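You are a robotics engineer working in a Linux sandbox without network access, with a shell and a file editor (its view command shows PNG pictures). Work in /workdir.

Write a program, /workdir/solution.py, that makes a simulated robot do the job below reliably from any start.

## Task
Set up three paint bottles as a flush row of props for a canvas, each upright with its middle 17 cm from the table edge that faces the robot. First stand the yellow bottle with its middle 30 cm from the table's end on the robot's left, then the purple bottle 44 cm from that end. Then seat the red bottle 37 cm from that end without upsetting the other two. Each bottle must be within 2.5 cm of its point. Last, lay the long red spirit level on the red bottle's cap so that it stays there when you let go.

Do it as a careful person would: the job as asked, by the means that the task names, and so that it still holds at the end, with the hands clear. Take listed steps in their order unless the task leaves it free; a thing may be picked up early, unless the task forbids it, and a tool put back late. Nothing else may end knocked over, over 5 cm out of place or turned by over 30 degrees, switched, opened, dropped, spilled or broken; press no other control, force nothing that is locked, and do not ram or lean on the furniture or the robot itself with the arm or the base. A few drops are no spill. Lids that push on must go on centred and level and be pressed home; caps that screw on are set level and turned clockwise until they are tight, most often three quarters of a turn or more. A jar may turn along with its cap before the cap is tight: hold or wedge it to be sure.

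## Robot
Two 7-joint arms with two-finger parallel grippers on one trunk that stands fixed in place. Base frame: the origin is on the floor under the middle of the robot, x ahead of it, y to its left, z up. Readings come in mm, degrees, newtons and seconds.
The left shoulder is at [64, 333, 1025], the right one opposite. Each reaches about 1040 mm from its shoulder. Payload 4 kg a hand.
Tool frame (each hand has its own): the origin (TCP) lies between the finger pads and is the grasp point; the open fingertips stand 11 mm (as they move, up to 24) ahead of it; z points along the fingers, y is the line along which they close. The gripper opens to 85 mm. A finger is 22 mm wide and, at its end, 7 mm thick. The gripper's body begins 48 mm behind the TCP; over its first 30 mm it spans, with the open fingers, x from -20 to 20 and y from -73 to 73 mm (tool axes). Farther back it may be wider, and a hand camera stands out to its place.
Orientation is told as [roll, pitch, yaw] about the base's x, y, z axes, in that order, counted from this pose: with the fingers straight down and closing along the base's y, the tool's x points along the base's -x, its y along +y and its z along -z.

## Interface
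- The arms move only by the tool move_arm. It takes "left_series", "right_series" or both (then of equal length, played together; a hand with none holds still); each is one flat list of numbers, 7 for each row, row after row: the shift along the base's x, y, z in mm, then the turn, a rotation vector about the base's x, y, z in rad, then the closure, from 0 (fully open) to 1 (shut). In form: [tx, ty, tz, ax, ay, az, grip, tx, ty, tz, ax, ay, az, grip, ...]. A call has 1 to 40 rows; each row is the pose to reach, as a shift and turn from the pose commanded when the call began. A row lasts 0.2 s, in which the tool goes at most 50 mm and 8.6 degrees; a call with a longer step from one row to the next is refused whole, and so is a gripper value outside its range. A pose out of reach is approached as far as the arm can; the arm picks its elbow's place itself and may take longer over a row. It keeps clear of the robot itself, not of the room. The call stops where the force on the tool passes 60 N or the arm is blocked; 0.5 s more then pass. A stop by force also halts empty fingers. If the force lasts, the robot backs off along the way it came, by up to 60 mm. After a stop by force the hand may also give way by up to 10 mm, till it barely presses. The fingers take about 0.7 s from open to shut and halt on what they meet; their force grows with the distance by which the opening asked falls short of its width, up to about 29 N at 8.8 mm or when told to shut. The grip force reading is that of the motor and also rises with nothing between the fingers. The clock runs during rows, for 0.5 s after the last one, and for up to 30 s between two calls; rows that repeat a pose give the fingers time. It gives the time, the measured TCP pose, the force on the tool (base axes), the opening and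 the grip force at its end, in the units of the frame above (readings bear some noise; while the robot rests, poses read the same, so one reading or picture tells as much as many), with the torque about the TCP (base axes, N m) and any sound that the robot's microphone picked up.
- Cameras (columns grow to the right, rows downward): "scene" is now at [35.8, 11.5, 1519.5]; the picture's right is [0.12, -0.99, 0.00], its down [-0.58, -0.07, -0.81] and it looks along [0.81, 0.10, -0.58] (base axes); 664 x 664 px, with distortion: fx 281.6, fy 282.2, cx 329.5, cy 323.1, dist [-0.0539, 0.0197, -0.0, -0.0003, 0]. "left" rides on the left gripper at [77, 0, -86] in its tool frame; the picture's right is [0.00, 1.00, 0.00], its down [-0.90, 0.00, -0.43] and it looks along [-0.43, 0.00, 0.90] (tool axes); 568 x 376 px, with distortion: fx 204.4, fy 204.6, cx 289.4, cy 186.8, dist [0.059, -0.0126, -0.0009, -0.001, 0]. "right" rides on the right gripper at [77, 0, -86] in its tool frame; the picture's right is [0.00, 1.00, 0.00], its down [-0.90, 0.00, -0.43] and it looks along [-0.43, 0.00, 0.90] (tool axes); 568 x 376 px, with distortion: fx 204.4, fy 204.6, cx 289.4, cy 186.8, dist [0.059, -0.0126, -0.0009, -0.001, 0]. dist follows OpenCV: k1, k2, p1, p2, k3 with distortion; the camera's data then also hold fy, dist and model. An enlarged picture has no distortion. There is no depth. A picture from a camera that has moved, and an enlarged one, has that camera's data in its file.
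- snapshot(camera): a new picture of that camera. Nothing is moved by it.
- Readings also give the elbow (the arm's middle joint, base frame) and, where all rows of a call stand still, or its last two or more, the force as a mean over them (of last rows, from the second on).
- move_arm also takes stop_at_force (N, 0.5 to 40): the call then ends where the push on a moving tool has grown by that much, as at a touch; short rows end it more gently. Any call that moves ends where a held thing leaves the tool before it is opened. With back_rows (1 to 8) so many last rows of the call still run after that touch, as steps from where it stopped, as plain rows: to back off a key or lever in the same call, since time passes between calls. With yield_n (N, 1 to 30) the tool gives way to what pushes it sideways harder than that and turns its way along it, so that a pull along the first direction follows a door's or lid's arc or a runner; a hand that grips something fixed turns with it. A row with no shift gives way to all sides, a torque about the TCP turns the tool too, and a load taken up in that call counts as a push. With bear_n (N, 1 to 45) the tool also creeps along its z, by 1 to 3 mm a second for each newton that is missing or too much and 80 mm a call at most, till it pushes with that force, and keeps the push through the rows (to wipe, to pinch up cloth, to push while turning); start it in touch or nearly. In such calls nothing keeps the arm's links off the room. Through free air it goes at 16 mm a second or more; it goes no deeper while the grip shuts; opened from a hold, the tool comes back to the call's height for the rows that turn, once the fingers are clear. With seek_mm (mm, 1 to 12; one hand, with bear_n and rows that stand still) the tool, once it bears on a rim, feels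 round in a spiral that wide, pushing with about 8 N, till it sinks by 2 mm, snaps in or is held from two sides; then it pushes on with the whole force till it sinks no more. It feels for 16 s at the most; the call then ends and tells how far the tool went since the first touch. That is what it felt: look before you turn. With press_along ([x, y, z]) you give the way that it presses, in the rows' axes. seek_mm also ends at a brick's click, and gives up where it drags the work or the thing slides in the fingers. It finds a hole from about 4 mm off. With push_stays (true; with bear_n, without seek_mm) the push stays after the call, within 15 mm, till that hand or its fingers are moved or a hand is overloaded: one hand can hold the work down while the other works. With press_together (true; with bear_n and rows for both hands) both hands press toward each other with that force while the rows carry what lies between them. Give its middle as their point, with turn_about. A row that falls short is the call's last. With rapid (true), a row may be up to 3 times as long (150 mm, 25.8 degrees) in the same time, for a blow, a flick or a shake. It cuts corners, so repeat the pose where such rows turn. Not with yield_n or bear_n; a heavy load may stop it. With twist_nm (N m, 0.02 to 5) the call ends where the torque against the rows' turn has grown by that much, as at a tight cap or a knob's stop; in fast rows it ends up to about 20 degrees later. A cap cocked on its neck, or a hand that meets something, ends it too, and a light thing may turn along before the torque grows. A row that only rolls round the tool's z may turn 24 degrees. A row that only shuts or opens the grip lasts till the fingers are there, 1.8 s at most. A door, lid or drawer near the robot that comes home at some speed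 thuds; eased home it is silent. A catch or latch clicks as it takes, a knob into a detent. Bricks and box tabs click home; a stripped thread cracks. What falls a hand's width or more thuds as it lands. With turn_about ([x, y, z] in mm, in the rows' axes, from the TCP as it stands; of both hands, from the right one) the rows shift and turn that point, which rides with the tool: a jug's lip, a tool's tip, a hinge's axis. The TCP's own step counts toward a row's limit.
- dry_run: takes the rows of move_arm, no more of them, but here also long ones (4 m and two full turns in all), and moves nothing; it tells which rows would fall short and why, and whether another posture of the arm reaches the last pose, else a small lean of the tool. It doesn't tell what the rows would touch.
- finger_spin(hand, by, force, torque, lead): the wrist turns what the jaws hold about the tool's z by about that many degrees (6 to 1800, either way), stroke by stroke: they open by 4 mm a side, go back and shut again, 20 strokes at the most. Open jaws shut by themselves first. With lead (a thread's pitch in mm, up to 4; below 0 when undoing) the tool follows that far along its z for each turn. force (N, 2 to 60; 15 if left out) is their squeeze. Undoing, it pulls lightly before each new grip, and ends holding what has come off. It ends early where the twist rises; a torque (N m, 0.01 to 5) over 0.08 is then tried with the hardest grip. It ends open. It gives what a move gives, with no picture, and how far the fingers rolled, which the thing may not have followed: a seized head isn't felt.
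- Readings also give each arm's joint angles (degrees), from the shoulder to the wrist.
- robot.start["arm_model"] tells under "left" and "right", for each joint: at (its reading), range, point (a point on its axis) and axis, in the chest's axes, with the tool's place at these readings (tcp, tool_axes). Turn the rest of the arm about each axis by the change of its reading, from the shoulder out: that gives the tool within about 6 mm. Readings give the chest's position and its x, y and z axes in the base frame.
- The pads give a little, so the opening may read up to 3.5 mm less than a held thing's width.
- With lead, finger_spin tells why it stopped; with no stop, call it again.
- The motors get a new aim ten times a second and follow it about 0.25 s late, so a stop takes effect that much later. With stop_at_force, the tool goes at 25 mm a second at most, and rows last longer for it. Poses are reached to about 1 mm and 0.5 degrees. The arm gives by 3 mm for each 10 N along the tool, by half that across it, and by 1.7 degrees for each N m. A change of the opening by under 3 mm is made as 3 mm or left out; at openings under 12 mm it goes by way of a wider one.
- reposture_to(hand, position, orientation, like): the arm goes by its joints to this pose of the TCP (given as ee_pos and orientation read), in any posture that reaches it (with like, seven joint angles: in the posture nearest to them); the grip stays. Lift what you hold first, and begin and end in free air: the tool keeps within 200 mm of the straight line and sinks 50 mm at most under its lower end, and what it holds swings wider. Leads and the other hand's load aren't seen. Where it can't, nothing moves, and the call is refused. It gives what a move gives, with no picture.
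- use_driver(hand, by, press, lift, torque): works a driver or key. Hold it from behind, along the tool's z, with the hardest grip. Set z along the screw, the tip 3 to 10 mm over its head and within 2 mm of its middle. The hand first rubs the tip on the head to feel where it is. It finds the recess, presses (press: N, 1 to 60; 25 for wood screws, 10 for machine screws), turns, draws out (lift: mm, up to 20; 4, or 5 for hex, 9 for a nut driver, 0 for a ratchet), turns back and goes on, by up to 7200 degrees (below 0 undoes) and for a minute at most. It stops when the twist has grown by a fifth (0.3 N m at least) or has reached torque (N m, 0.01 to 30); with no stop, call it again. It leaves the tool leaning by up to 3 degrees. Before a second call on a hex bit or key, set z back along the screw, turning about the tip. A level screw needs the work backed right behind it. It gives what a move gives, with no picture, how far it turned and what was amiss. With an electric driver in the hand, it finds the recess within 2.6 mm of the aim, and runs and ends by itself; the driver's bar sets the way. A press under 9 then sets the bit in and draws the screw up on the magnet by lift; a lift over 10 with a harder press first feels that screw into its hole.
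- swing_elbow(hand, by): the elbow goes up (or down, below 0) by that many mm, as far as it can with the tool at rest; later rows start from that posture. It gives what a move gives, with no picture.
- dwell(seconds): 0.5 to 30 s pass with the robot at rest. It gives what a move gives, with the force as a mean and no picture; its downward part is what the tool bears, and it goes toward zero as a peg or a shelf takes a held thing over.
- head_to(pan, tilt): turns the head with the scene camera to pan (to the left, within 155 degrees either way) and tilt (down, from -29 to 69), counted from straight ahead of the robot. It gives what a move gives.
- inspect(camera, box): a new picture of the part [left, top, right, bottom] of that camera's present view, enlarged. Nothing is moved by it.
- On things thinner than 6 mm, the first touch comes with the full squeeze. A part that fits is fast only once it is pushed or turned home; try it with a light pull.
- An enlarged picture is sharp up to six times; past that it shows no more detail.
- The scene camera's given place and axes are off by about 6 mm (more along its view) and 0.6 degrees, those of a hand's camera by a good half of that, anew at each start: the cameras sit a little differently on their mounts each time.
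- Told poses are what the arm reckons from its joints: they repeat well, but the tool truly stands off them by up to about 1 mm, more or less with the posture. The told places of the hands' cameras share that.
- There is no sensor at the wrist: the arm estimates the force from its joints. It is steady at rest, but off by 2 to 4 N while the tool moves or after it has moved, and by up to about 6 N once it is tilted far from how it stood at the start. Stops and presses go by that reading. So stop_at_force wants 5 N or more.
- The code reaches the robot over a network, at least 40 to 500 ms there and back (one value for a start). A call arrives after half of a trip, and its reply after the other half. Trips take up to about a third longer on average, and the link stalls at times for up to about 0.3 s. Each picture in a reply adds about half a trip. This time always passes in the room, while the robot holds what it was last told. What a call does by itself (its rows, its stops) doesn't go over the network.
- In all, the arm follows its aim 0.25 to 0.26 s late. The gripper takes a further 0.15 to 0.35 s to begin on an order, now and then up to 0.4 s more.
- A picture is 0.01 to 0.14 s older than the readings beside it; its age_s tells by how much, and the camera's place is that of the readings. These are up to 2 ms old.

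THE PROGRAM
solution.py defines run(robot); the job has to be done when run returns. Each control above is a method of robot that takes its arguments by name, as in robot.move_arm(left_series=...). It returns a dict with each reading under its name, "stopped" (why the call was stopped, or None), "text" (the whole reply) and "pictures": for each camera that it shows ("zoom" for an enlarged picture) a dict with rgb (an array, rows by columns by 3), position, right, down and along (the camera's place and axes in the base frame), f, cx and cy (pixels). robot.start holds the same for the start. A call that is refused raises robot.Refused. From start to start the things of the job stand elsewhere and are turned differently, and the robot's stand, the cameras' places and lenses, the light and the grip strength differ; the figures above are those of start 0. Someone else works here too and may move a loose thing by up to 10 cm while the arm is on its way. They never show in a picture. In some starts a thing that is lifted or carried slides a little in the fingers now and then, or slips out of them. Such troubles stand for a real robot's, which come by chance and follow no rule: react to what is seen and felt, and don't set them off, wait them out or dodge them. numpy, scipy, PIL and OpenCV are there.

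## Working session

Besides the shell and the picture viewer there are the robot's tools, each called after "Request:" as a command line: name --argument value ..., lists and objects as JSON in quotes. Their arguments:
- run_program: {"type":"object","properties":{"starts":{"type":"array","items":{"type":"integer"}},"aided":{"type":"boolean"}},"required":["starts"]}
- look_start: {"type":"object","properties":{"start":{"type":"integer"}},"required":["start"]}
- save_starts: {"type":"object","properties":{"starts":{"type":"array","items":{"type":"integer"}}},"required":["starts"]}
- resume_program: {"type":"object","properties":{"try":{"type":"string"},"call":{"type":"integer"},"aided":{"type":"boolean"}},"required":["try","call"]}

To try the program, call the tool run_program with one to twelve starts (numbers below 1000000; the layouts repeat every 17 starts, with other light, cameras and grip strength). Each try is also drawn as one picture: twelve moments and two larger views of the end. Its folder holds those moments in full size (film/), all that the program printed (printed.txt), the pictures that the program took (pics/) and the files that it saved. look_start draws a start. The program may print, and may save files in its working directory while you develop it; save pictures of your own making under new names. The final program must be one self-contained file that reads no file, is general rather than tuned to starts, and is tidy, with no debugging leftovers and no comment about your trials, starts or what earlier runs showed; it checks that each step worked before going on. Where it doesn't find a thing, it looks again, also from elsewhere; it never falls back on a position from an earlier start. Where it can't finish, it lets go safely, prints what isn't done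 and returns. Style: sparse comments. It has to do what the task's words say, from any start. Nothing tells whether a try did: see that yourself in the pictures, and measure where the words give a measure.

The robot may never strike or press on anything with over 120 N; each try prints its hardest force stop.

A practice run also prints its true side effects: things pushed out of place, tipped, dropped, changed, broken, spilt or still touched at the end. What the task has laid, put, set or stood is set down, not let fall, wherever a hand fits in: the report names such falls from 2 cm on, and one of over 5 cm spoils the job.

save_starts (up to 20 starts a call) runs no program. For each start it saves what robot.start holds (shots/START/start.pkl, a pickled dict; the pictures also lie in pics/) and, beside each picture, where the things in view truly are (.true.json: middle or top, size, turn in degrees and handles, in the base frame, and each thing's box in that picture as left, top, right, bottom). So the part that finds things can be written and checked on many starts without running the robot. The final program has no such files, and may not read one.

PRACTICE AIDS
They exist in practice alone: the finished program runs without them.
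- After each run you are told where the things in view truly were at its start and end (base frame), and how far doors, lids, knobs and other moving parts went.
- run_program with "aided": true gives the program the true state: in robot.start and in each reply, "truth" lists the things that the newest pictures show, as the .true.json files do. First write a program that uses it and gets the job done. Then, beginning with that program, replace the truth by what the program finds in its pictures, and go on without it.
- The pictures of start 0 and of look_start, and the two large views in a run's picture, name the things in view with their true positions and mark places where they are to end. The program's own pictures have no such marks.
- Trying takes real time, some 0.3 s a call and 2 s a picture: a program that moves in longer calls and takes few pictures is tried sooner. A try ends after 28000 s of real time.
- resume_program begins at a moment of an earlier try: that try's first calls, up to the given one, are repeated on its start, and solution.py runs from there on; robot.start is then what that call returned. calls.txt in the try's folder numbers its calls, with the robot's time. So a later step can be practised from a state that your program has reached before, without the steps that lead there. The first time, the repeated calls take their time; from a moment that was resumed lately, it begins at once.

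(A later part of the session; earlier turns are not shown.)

```bash
cd /workdir && ls && wc -l src/* && cat src/a_geom.py src/b_see.py
```

```text
build.sh
devlib.py
ev.py
ev_held.py
ev_lv.py
ev_moves.py
ev_obj.py
ev_plain.py
ev_table.py
ov.py
pics
runs
shots
solution.py
src
src_old
start0
stats.py
t1.py
t2.py
t3.py
t4.py
v
vis.py
  241 src/a_geom.py
  299 src/b_see.py
  159 src/c_arm.py
  460 src/d_job.py
   58 src/z_aided.py
   50 src/z_dev.py
   14 src/z_trace.py
 1281 total
"""Stand three paint bottles in a row and balance a spirit level on the middle one."""
import collections
import itertools

import cv2
import numpy as np
from scipy.spatial.transform import Rotation

UP = np.array([0.0, 0.0, 1.0])
TOOL_AT_ZERO = np.diag([-1.0, 1.0, -1.0])
SIDE = {"left": 1, "right": -1}
FULL_OPENING = 85.0
WORKTOP_HEIGHT = 900.0
LIFT = 45.0

ROW_DEPTH = 170.0
ROW = {"yellow": 300.0, "purple": 440.0, "red": 370.0}
FINGER_ROOM = {"yellow": -4.0, "purple": 4.0, "red": 0.0}
NAMES = ("level", *ROW)

BOTTLE_RADIUS, BOTTLE_HEIGHT, CAP_RADIUS = 24.5, 126.0, 14.7
LEVEL_HALF = np.array([225.0, 11.0, 26.0])


class Trouble(Exception):
    """A step failed and may be tried again after a new look."""


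def unit(v):
    return v / np.linalg.norm(v)


def direction(heading):
    return np.array([np.cos(np.radians(heading)), np.sin(np.radians(heading)), 0.0])


def heading_of(v):
    return np.degrees(np.arctan2(v[1], v[0]))


def wrap(angle, period=360.0):
    return (angle + period / 2) % period - period / 2


def turn(axis, degrees):
    return Rotation.from_rotvec(np.radians(degrees) * np.asarray(axis, float)).as_matrix()


def apart(a, b):
    return float(np.hypot(*(a - b)[:2]))


class Pose:
    def __init__(self, p, axes=np.eye(3)):
        self.p, self.axes = np.array(p, float), np.array(axes, float)

    def __matmul__(self, other):
        return Pose(self.place(other.p), self.axes @ other.axes)

    def inverse(self):
        return Pose(-self.p @ self.axes, self.axes.T)

    def place(self, points):
        return np.asarray(points, float) @ self.axes.T + self.p

    def local(self, points):
        return (points - self.p) @ self.axes

    def moved(self, shift):
        return Pose(self.p + shift, self.axes)

    def raised(self, height):
        return self.moved(height * UP)

    def backed(self, distance):
        return self.moved(-distance * self.axes[:, 2])

    def turn_to(self, other):
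        return Rotation.from_matrix(other.axes @ self.axes.T).as_rotvec()

    def toward(self, other, share):
        spin = Rotation.from_rotvec(share * self.turn_to(other)).as_matrix()
        return Pose(self.p + share * (other.p - self.p), spin @ self.axes)

    def steps_to(self, other, mm, degrees):
        count = max(np.linalg.norm(other.p - self.p) / mm,
                    np.degrees(np.linalg.norm(self.turn_to(other))) / degrees)
        return max(1, int(np.ceil(count)))


def tool_pose(p, heading, pitch):
    """Fingers point `pitch` degrees below `heading` and close sideways; the camera is on top."""
    z = np.cos(np.radians(pitch)) * direction(heading) - np.sin(np.radians(pitch)) * UP
    y = direction(heading - 90)
    return Pose(p, np.column_stack([np.cross(y, z), y, z]))


def ring(radius, height, count=16):
    a = np.linspace(0, 2 * np.pi, count, endpoint=False)
    return np.column_stack([radius * np.cos(a), radius * np.sin(a), np.full(count, float(height))])


def lattice(xs, ys, zs):
    return np.array(list(itertools.product(xs, ys, zs)), float)


def hand_parts(opening):
    """Convex pieces of the hand, as points in the tool frame. The two fingertips come first."""
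    half = opening / 2
    joint = -77.5 + np.sqrt(57.5 ** 2 - (half - 5.5) ** 2)
    tip = joint + 44.5

    def link(side, width, outline):
        corners = np.array(outline + outline[:1], float)
        edge = np.vstack([np.linspace(a, b, 4, endpoint=False) for a, b in zip(corners, corners[1:])])
        return np.array([(x, side * y, z) for x in (-width, 0, width) for y, z in edge])

    outlines = [(11, [(half, tip), (half + 7.5, tip), (half + 13, joint + 6), (half, joint + 6)]),
                (14, [(half + 2, joint + 4), (half + 28, joint - 1), (half + 31, joint - 8), (68, -80), (30, -88)]),
                (20, [(half + 2, joint), (half + 13, joint + 2), (20, -78), (7, -75)])]
    parts = [link(side, width, outline) for width, outline in outlines for side in (-1, 1)]
    parts.append(lattice((-20, 0, 20), (-18, -6, 6, 18), (-48, -75)))
    parts.append(np.vstack([ring(40, z) for z in (-78, -100, -120)]))
    parts.append(np.vstack([ring(48, z) for z in range(-140, -341, -25)]))
    parts.append(lattice((-60, -45), (-22, 0, 22), (-124, -104, -84)))
    parts.append(lattice((55, 100), (-22, 0, 22), (-110, -72)))
    parts.append(lattice((45, 78), (-50, 0, 50), (-150, -122)))
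    return parts


def shoulder(hand):
    return np.array([60.0, 330.0 * SIDE[hand], 1025.0])


def reachable(hand, pose):
    arm = pose.backed(310).p - shoulder(hand)
    facing = heading_of(pose.axes[:, 1]) + 90
    twist = wrap(facing - heading_of(pose.p - shoulder(hand)))
    return 310 < np.linalg.norm(arm) < 716 and abs(twist) < 115


def box_distance(excess):
    return np.linalg.norm(np.maximum(excess, 0), axis=-1) + np.minimum(excess.max(axis=-1), 0)


class Bottle:
    """The frame's origin is the middle of the foot; z runs to the cap."""
    width = 2 * BOTTLE_RADIUS
    mark = BOTTLE_HEIGHT * UP
    surface = np.vstack([ring(BOTTLE_RADIUS, h) for h in (0, 23, 46, 69, 92)] + [ring(15, 110), ring(15, 126)])

    def __init__(self, pose, doubt=0.0):
        self.pose, self.doubt = pose, doubt

    @property
    def middle(self):
        return self.pose.place([0, 0, 62])

    @property
    def upright(self):
        return self.pose.axes[2, 2] > 0.9

    def distance(self, points):
        q = self.pose.local(points)
        radial, height = np.hypot(q[:, 0], q[:, 1]), q[:, 2]
        pieces = [np.column_stack([radial - r, np.abs(height - top / 2) - top / 2])
                  for r, top in ((BOTTLE_RADIUS, 93), (20, 100), (15, BOTTLE_HEIGHT))]
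        return np.min([box_distance(piece) for piece in pieces], axis=0)


class Level:
    """The frame's origin is the level's middle; x runs along it, z to the vial's notch."""
    mark = 16 * UP
    surface = lattice(np.linspace(-225, 225, 31), (-11, 11), (-26, 0, 26))

    def __init__(self, pose, doubt=0.0):
        self.pose, self.doubt = pose, doubt

    @property
    def middle(self):
        return self.pose.p

    @property
    def upright(self):
        return abs(self.pose.axes[2, 2]) > 0.7

    @property
    def width(self):
        return 2 * LEVEL_HALF[1 if self.upright else 2]

    @property
    def half_height(self):
        return LEVEL_HALF[2 if self.upright else 1]

    @property
    def heading(self):
        return heading_of(self.pose.axes[:, 0])

    @property
    def underside(self):
        return self.middle - self.half_height * UP

    def distance(self, points):
        return box_distance(np.abs(self.pose.local(points)) - LEVEL_HALF)


class Table:
    def __init__(self, corner, heading):
        self.corner, self.heading, self.height = np.array(corner, float), heading, corner[2]
        self.inward, self.rightward = direction(heading), direction(heading - 90)

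    def point(self, depth, along):
        return self.corner + depth * self.inward + along * self.rightward

    def coordinates(self, p):
        return (p - self.corner) @ self.inward, (p - self.corner) @ self.rightward

    def goal(self, colour):
        return self.point(ROW_DEPTH, ROW[colour] + FINGER_ROOM[colour])


def clearance(points, path, things):
    """Least distance from `things` of tool-frame `points` moved along the poses of `path`."""
    poses = path[:1]
    for a, b in zip(path, path[1:]):
        count = a.steps_to(b, 12, 4)
        poses = poses + [a.toward(b, k / count) for k in range(1, count + 1)]
    cloud = np.vstack([pose.place(points) for pose in poses])
    least = 200.0
    for thing in things:
        span = 280 if isinstance(thing, Level) else 120
        near = cloud[np.abs(cloud - thing.middle).max(axis=1) < span]
        if len(near):
            least = min(least, thing.distance(near).min())
    return least


def hand_clearance(opening, path, things):
    return clearance(np.vstack(hand_parts(opening)), path, things)


LAYERS = ("cap", "yellow", "purple", "red", "other", "vial", "seen")
CAP_SHAPE = np.vstack([ring(CAP_RADIUS, 126, 24), ring(CAP_RADIUS, 110, 24), ring(13.5, 105, 24)])
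SHOULDER_SHAPE = np.vstack([ring(13.5, 105, 24), ring(24, 92, 24), ring(24, 80, 24)])
BODY_SHAPE = np.vstack([ring(24.5, 92, 12), ring(24.5, 2, 12)])
BAR_SHAPE = lattice(np.linspace(-217, 217, 15), (-10.8, 10.8), (-26, 26))
VIAL_SHAPE = np.vstack([ring(r, h, 8) for r, h in ((3.3, -20), (5.3, -6), (5.3, 6), (3.3, 20))])[:, ::-1] + 16 * UP
CELL = 4.0

# How well a thing at some pose explains a picture, and whether it is plainly there or plainly not.
Match = collections.namedtuple("Match", "score plain absent")


def ramp(x, zero, one):
    return np.clip((x - zero) / (one - zero), 0, 1)


def climb(score, steps, rounds=5):
    """Pattern search for the offsets that maximise `score`, beginning with `steps`."""
    best, steps = np.zeros(len(steps)), np.diag(np.array(steps, float))
    moves = [sign * step for step in steps for sign in (1, -1)]
    moves += [s * a + t * b for a, b in itertools.combinations(steps, 2) for s in (1, -1) for t in (1, -1)]
    top = score(best)
    for scale in 0.5 ** np.arange(rounds):
        for _ in range(12):
            before = top
            for move in moves:
                value = score(best + scale * move)
                if value > top:
                    best, top = best + scale * move, value
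            if top <= before:
                break
    return best


class View:
    """One picture, undistorted and split into colour layers; the hand and `covers` are blanked out."""

    def __init__(self, picture, wobble, covers=()):
        self.wobble = wobble
        self.camera = Pose(picture["position"], np.column_stack([picture[k] for k in ("right", "down", "along")]))
        self.focal = np.array([picture["f"], picture.get("fy", picture["f"])])
        self.centre = np.array([picture["cx"], picture["cy"]])
        rgb = np.asarray(picture["rgb"], np.float32)
        self.size = np.array(rgb.shape[1::-1])
        seen = np.ones(rgb.shape[:2], np.float32)
        if "dist" in picture:
            lens = np.array([[self.focal[0], 0, self.centre[0]], [0, self.focal[1], self.centre[1]], [0, 0, 1]])
            rgb, seen = (cv2.undistort(image, lens, np.array(picture["dist"], float)) for image in (rgb, seen))
        self.seen = (seen > 0.99).astype(np.uint8)
        for cover in covers:
            self.blank(self.seen, cover, 3)
        rgb = cv2.GaussianBlur(rgb, (0, 0), 0.8) + 5
        pixels = rgb[self.seen > 0][::5]
        low, high = np.percentile(pixels.sum(axis=1), [70, 90])
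        rgb /= np.median(pixels[(pixels.sum(axis=1) >= low) & (pixels.sum(axis=1) <= high)], axis=0)
        self.light = rgb.max(axis=2)
        redness, blueness = np.log(rgb[..., 0] / rgb[..., 1]), np.log(rgb[..., 2] / rgb[..., 1])
        tint = np.hypot(redness + 0.02, blueness - 0.08)
        yellow = ramp(blueness, -0.45, -0.95) * ramp(redness, -0.05, 0.08) * ramp(redness, 0.5, 0.35)
        purple = ramp(blueness, 0.25, 0.5) * ramp(redness, 0.0, 0.12) * ramp(blueness - redness, 0, 0.2)
        red = (ramp(redness, 0.15, 0.5) * ramp(blueness + 0.45 * redness, -0.05, 0.1)
               * ramp(redness - 2 * blueness, -0.1, 0.1))
        other = ramp(tint, 0.3, 0.5) * np.clip(1 - yellow - purple - red, 0, 1)
        cap = ramp(self.light - 1.5 * np.clip(blueness, -0.1, 0.16), 0.68, 0.42) * ramp(tint, 0.36, 0.2)
        vial = ramp(blueness, -0.2, -0.55) * ramp(redness, 0.05, -0.1)
        self.layers = np.dstack([cap, yellow, purple, red, other, vial, np.ones_like(cap)]) * self.seen[..., None]
        self.integrate()

    def integrate(self):
        sums = np.cumsum(self.layers, axis=1) - self.layers / 2
        self.sums = np.pad(sums, ((1, 1), (0, 0), (0, 0))).astype(np.float32)

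    def project(self, points):
        q = self.camera.local(points)
        return q[..., :2] / np.maximum(q[..., 2:], 3) * self.focal + self.centre

    def outline(self, points):
        ahead = points[self.camera.local(points)[:, 2] > 10]
        corners = self.project(ahead) if len(ahead) > 2 else np.array([[-9, -9], [-9, -5], [-5, -9]])
        return cv2.convexHull(corners.astype(np.float32))[:, 0]

    def blank(self, image, points, margin):
        corners = np.round(self.outline(points)).astype(np.int32)
        cv2.fillConvexPoly(image, corners, 0)
        cv2.polylines(image, [corners], True, 0, 2 * margin + 1)

    def ignore(self, points, layer="seen"):
        """Blank out what shows as `layer` within the outline of `points`."""
        keep = np.ones_like(self.seen)
        self.blank(keep, points, 3)
        self.layers[(keep == 0) & (self.layers[..., LAYERS.index(layer)] > 0.1)] = 0
        self.integrate()

    def content(self, polygon):
        """The sum of each layer inside a convex polygon, by Green's theorem."""
        if polygon is not None and (polygon.min() < 0 or (polygon >= self.size).any()):
            frame = np.array([[0, 0], [1, 0], [1, 1], [0, 1]]) * self.size - 0.5
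            polygon = common(polygon, frame.astype(np.float32))
        if polygon is None:
            return dict.fromkeys(LAYERS, 0.0)
        loop = np.vstack([polygon, polygon[:1]])
        way = np.append(0, np.cumsum(np.linalg.norm(np.diff(loop, axis=0), axis=1)))
        at = np.union1d(way, np.arange(0, way[-1], 1.0))
        x, y = (np.interp(at, way, loop[:, k]).astype(np.float32) for k in (0, 1))
        values = cv2.remap(self.sums, (x[1:] + x[:-1])[None] / 2, (y[1:] + y[:-1])[None] / 2 + 1,
                           cv2.INTER_LINEAR, borderMode=cv2.BORDER_REPLICATE)[0]
        sign = np.sign(cv2.contourArea(polygon, oriented=True))
        return dict(zip(LAYERS, sign * np.diff(y) @ values))

    def sample(self, image, points):
        u = self.project(points).astype(np.float32)
        return cv2.remap(np.ascontiguousarray(image, np.float32), u[..., 0], u[..., 1], cv2.INTER_LINEAR)

    def plan(self, layer, points):
        return self.sample(self.layers[..., LAYERS.index(layer)], points)

    def doubt(self, p):
        return 2 + self.wobble * np.linalg.norm(p - self.camera.p)


def common(a, b):
    area, polygon = cv2.intersectConvexConvex(a, b)
    return polygon[:, 0] if area > 0.5 and polygon is not None else None


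def camera_offset(view, tool, opening):
    """How far a hand's camera sits off its told place (tool axes), from the edges of the open fingertips."""
    half, tip = opening / 2, 8.0
    edges = [(lattice([11], half + np.linspace(1.5, 5.5, 6), [tip]), unit(np.array([1, 0, 1]))),
             (lattice(np.linspace(-8, 8, 6), [half], [tip]), np.array([0, -1, 0])),
             (lattice([-11], [half], tip - np.linspace(4, 26, 6)), np.array([0, -1, 0]))]
    inside, outside = (tool.place(np.vstack([(points + step * normal) * [1, side, 1]
                                             for points, normal in edges for side in (1, -1)])) for step in (-0.8, 0.8))
    light, best = np.log(np.clip(view.light, 0.15, 0.8)), np.zeros(3)
    for steps in (np.linspace(-14, 14, 29), np.linspace(-1, 1, 11)):
        offsets = best + lattice(steps, steps, steps)
        shifts = (offsets @ tool.axes.T)[:, None]
        contrast = view.sample(light, outside - shifts) - view.sample(light, inside - shifts)
        scores = np.sqrt(np.maximum(contrast.reshape(len(offsets), 6, -1).mean(axis=2), 0)).mean(axis=1)
        best = offsets[scores.argmax()]
    return best if scores.max() > 0.62 else None


def table_cells(table):
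    depth, along = np.meshgrid(np.arange(-40, 680, CELL), np.arange(-40, 1000, CELL), indexing="ij")
    return table.point(depth[..., None], along[..., None])


def stamp(image, angle, length, width, offset=0.0):
    """Mean of a table map over a rectangle that lies `offset` from each cell, along `angle`."""
    reach = int((length / 2 + abs(offset)) / CELL) + int(width / 2 / CELL) + 1
    depth, right = np.mgrid[-reach:reach + 1, -reach:reach + 1] * CELL
    c, s = direction(angle)[:2]
    kernel = (np.abs(depth * c - right * s - offset) <= length / 2) & (np.abs(depth * s + right * c) <= width / 2)
    return cv2.filter2D(image, -1, (kernel / kernel.sum()).astype(np.float32), borderType=cv2.BORDER_CONSTANT)


def peaks(response, count, least):
    response, found = response.copy(), []
    while len(found) < count and response.max() > least:
        row, column = np.unravel_index(response.argmax(), response.shape)
        found.append((row, column))
        response[max(0, row - 10):row + 11, max(0, column - 10):column + 11] = -1
    return found


def edge_line(view, origin, heading, across, along, angles):
    """Offset and heading of the line where the dark floor gives way to the table top, and its contrast."""
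    best = (-1.0, 0.0, heading)
    for angle in heading + np.asarray(angles):
        points = origin + across[:, None, None] * direction(angle) + along[:, None] * direction(angle + 90)
        light, seen = view.sample(np.minimum(view.light, 0.9), points), view.sample(view.seen, points) > 0.99
        near, far = (np.where(np.roll(seen, k, 0) & np.roll(seen, -k, 0),
                              np.roll(light, -k, 0) - np.roll(light, k, 0), 0).mean(axis=1) for k in (2, 8))
        rise = np.minimum(near, far + 0.05)[8:-8]
        k = int(rise.argmax())
        if rise[k] > best[0]:
            weight = np.maximum(near[k + 5:k + 12], 0) ** 2
            best = (rise[k], weight @ across[k + 5:k + 12] / max(weight.sum(), 1e-9), angle)
    return best


def find_table(view, guess, spread, swing):
    """The table's near left corner and heading, at the height of `guess` and within `spread` of it."""
    across = np.arange(-spread - 16, spread + 16, 2.0)
    middle = guess.point(0, 370)
    along = np.arange(-420, 330, 6.0)
    _, _, heading = edge_line(view, middle, guess.heading, across, along, np.arange(-swing, swing + 0.1, 0.5))
    front, depth, heading = edge_line(view, middle, heading, across, along, np.arange(-0.5, 0.51, 0.1))
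    corner = middle + depth * direction(heading) + 370 * direction(heading + 90)
    end, offset, _ = edge_line(view, corner, heading - 90, across, np.arange(10, 290, 4.0), [0])
    if min(front, end) < 0.1:
        return None
    return Table(corner + offset * direction(heading - 90), heading)


def bottle_match(view, pose, colour):
    top, shoulder_line = view.outline(pose.place(CAP_SHAPE)), view.outline(pose.place(SHOULDER_SHAPE))
    cap, rim, both = view.content(top), view.content(shoulder_line), view.content(common(top, shoulder_line))
    body = view.content(view.outline(pose.place(BODY_SHAPE)))
    painted, shown = rim[colour] - both[colour], rim["seen"] - both["seen"]
    score = cap["cap"] - 0.4 * cap["seen"] + painted - shown / 2 + 0.3 * body[colour]
    plain = (cap["seen"] > 0.7 * cv2.contourArea(top) and shown > 0.15 * cap["seen"]
             and cap["cap"] > 0.38 * cap["seen"] and painted > 0.65 * shown)
    return Match(score, plain, rim["seen"] > 0.7 * cv2.contourArea(shoulder_line) and body[colour] < 0.1 * shown)


def level_match(view, pose):
    bar, vial = view.content(view.outline(pose.place(BAR_SHAPE))), view.content(view.outline(pose.place(VIAL_SHAPE)))
    score = bar["red"] + bar["vial"] - bar["seen"] / 2 + 2 * vial["vial"] - vial["seen"]
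    plain = bar["red"] > 0.6 * bar["seen"] and vial["vial"] > 0.3 * vial["seen"] > 3
    return Match(score, plain, bar["seen"] > 1500 and bar["red"] < 0.3 * bar["seen"])


def match(view, name, pose):
    return level_match(view, pose) if name == "level" else bottle_match(view, pose, name)


def lying(middle, heading):
    axes = np.column_stack([-UP, direction(heading + 90), direction(heading)])
    return Pose(middle - 62 * direction(heading), axes)


def resting(underside, heading, roll):
    """A level on its edge (roll 0) or on one of its faces (90, -90)."""
    return Pose(underside + LEVEL_HALF[1 if roll else 2] * UP, turn(UP, heading) @ turn([1, 0, 0], roll))


def refit(view, name, pose):
    """The best match near `pose`, by sliding and turning the thing on what it rests on."""
    if name != "level" and Bottle(pose).upright:
        def moved(d):
            return pose.moved([d[0], d[1], 0])
        return moved(climb(lambda d: match(view, name, moved(d)).score, (4, 4)))
    along = pose.axes[:, 0 if name == "level" else 2]
    pivot = pose.p if name == "level" else pose.place([0, 0, 105])

    def turned(d):
        spin = turn(UP, d[2])
        return Pose(pivot + spin @ (pose.p - pivot) + d[0] * along + d[1] * np.cross(UP, along), spin @ pose.axes)
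    steps = (8, 4, 1.5) if name == "level" else (4, 4, 8)
    return turned(climb(lambda d: match(view, name, turned(d)).score, steps))


def fit_held(view, name, tool, pose):
    """The pose of a held thing that was gripped at `pose` and may have slid or swung between the fingers."""
    side = tool.axes[:, 1]

    def slid(d):
        swing = turn(side, d[3])
        shift = -d[0] * UP + d[1] * np.cross(UP, side) + d[2] * side
        return Pose(tool.p + swing @ (pose.p + shift - tool.p), swing @ pose.axes)

    def score(d):
        return match(view, name, slid(d)).score
    starts = [np.array([drop, 0, 0, swing]) for drop in (0, 25) for swing in (0, -12, 12)]
    return slid(max((start + climb(lambda d: score(start + d), (6, 4, 2, 4), 4) for start in starts), key=score))


def cap_map(view, cells):
    cap = view.plan("cap", cells)
    return stamp(cap, 0, 16, 16) * (1.2 - stamp(cap, 0, 70, 70))


def standing_guesses(view, table, colour, count):
    cells = table_cells(table)
    response = cap_map(view, cells + 120 * UP) * stamp(view.plan(colour, cells + 88 * UP), 0, 44, 44)
    return [Pose(cells[at]) for at in peaks(response, count, 0.08)]


def lying_guesses(view, table, colour):
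    cells = table_cells(table) + BOTTLE_RADIUS * UP
    cap, paint = cap_map(view, cells), view.plan(colour, cells)
    angles = np.arange(0, 360, 20)
    response = np.dstack([cap * stamp(paint, a, 20, 44, -28) * (1 + stamp(paint, a, 80, 44, -76)) for a in angles])
    spots = peaks(response.max(axis=2), 2, 0.25)
    headings = [table.heading + angles[response[at].argmax()] for at in spots]
    return [lying(cells[at] - 50 * direction(heading), heading) for at, heading in zip(spots, headings)]


def level_guesses(view, table, rolls):
    cells = table_cells(table)
    red, seen, vial = (view.plan(layer, cells + 36 * UP) for layer in ("red", "seen", "vial"))
    angles = np.arange(0, 180, 4)
    response = np.array([stamp(red + vial - seen / 2, a, 434, 20) for a in angles]) + 0.4 * stamp(vial, 0, 20, 20)
    k, row, column = np.unravel_index(response.argmax(), response.shape)
    return [resting(cells[row, column], table.heading + angles[k], roll) for roll in rolls if response.max() > 0.1]


def best_of(view, table, name, guesses):
    """The thing that the best of `guesses` leads to, or None if it isn't plainly there."""
    top, best = 0.0, None
    for guess in guesses:
        pose = refit(view, name, guess)
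        thing, fit = (Level if name == "level" else Bottle)(pose, view.doubt(pose.p)), match(view, name, pose)
        score = fit.score * (1.0 if thing.upright else 0.87)
        if fit.plain and score > top and min(table.coordinates(thing.middle)) > -10:
            top, best = score, thing
    return best
```

```bash
cd /workdir && cat src/c_arm.py
```

```text
class Arms:
    def __init__(self, robot):
        self.robot, self.state = robot, robot.start
        self.closure = dict.fromkeys(SIDE, 0.0)
        self.holding = dict.fromkeys(SIDE, False)

    def pose(self, hand):
        spin = Rotation.from_euler("xyz", self.state[hand + "_orientation"], degrees=True).as_matrix()
        return Pose(self.state[hand + "_ee_pos"], spin @ TOOL_AT_ZERO)

    def opening(self, hand):
        return self.state[hand + "_gripper_width"]

    def play(self, hand, poses, **options):
        start, rows = self.pose(hand), []
        for pose in poses:
            rows += [*(pose.p - start.p), *start.turn_to(pose), self.closure[hand]]
        self.state = self.robot.move_arm(**{hand + "_series": [float(v) for v in rows]}, **options)
        if self.holding[hand] and self.opening(hand) < 10:
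            raise Trouble("it slipped out of the fingers")
        return self.state["stopped"]

    def move(self, hand, *path, speed=40.0):
        """Go through the poses of `path` on straight legs; `speed` is in mm a row."""
        for goal in path:
            for _ in range(4):
                start = self.pose(hand)
                count = start.steps_to(goal, speed / 1.5, min(8.0, speed / 4) / 1.5)
                shares = np.arange(1, count + 1) / count
                stopped = self.play(hand, [start.toward(goal, s * s * (3 - 2 * s)) for s in shares[:40]])
                if stopped:
                    raise Trouble(stopped.split(";")[0])
                if self.pose(hand).steps_to(goal, 4, 2) == 1:
                    break
            else:
                raise Trouble("the arm can't reach a pose")

    def touch(self, hand, shift, force):
        """Move slowly by `shift`; True if something was met on the way."""
        start = self.pose(hand)
        goal = start.moved(shift)
        count = min(40, start.steps_to(goal, 5, 8))
        return bool(self.play(hand, [start.toward(goal, (k + 1) / count) for k in range(count)], stop_at_force=force))

    def wait(self, seconds):
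        self.state = self.robot.dwell(seconds=seconds)

    def fingers(self, hand, opening):
        self.closure[hand] = float(np.clip(1 - opening / FULL_OPENING, 0, 1))
        self.holding[hand] = False
        self.play(hand, [self.pose(hand)])

    def grip(self, hand, width):
        self.fingers(hand, 0)
        if abs(self.opening(hand) - width + 1) > 5:
            raise Trouble(f"the fingers closed to {self.opening(hand)} mm, not on {width} mm")
        self.holding[hand] = True

    def wound_up(self, hand):
        return abs(self.state[hand + "_joint angles"][2]) > 45

    def unfold(self, hand):
        """Go to the rest pose in a posture that is far from the joints' limits."""
        pose = rest_pose(hand)
        angles = Rotation.from_matrix(pose.axes @ TOOL_AT_ZERO).as_euler("xyz", degrees=True)
        self.state = self.robot.reposture_to(hand=hand, position=pose.p.tolist(), orientation=angles.tolist(),
                                             like=[-35 * SIDE[hand], 10, 0, 80, 0, 70, 0])


def rest_pose(hand):
    return tool_pose([440, 600 * SIDE[hand], 1210], 20 * SIDE[hand], 65)


class Scene:
    """Where the table and the things are believed to be, and the looks that keep this up to date."""

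    def __init__(self, robot, arms):
        self.robot, self.arms = robot, arms
        self.table, self.things, self.lost = None, {}, set(NAMES)
        self.camera_offsets = {hand: [] for hand in SIDE}

    def others(self, *names):
        return [thing for name, thing in self.things.items() if name not in names]

    def hand_view(self, hand):
        picture = self.robot.snapshot(camera=hand)["pictures"][hand]
        tool, opening, offsets = self.arms.pose(hand), self.arms.opening(hand), self.camera_offsets[hand]
        if opening > FULL_OPENING - 2 and len(offsets) < 5:
            offset = camera_offset(View(picture, 0), tool, opening)
            offsets += [] if offset is None else [offset]
        if offsets:
            picture = dict(picture, position=picture["position"] + tool.axes @ np.median(offsets, axis=0))
        return View(picture, 0.01, [tool.place(part) for part in hand_parts(opening)[:8]])

    def head_view(self, pan=0, tilt=42):
        self.robot.head_to(pan=pan, tilt=tilt)
        lens = self.robot.start["pictures"]["scene"]
        box = [int(lens[centre] + side * 0.62 * lens["f"]) for side in (-1, 1) for centre in ("cx", "cy")]
        return View(self.robot.inspect(camera="scene", box=box)["pictures"]["zoom"], 0.025)

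    def note(self, name, new):
        old = self.things.get(name)
        if (old is None or name in self.lost or new.doubt <= old.doubt or new.upright != old.upright
                or np.linalg.norm(new.middle - old.middle) > new.doubt + old.doubt):
            self.things[name] = new
        self.lost.discard(name)

    def hidden(self, view, name):
        ray = np.linspace(view.camera.p, self.things[name].middle + 25 * UP, 200)
        return any(thing.distance(ray).min() < 12 for thing in self.others(name))

    def guesses(self, view, name, fallen):
        if name == "level":
            return level_guesses(view, self.table, (0, 90, -90) if fallen else (0,))
        return standing_guesses(view, self.table, name, 3) + (lying_guesses(view, self.table, name) if fallen else [])

    def follow(self, view, name, thorough):
        """Find a thing in `view` and return it. Only a thorough search also tries it as fallen over."""
        old = self.things.get(name)
        known = [] if name in self.lost else [old.pose]
        if known and self.hidden(view, name):
            thorough = False
        elif known and match(view, name, old.pose).absent:
            self.lost.add(name)
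        elif known and old.middle[2] > self.table.height + 100:
            thorough = False
        search = self.guesses(view, name, thorough) if thorough or name in self.lost else []
        new = best_of(view, self.table, name, known + search)
        if new:
            self.note(name, new)
        return new

    def update(self, view, names=NAMES, thorough=()):
        found = {}
        for name in NAMES:
            if name == "yellow" and "level" in self.things:
                view.ignore(self.things["level"].pose.place(BAR_SHAPE), "red")
            if name in names:
                found[name] = self.follow(view, name, name in thorough)
        return found

    def note_bystanders(self, view):
        for guess in standing_guesses(view, self.table, "other", 6):
            bottle = best_of(view, self.table, "other", [guess])
            if bottle:
                same = [name for name, thing in self.things.items() if apart(thing.middle, bottle.middle) < 45]
                if not any(name in NAMES for name in same):
                    self.note(same[0] if same else f"bystander {len(self.things)}", bottle)

    def look(self, hand, target=None):
        """Update from the hand's camera, and from the head's if something has gone; returns `target` if seen."""
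        view = self.hand_view(hand)
        found = self.update(view, thorough=[target])
        self.note_bystanders(view)
        if self.lost:
            self.update(self.head_view(), list(self.lost))
        return found.get(target)
```

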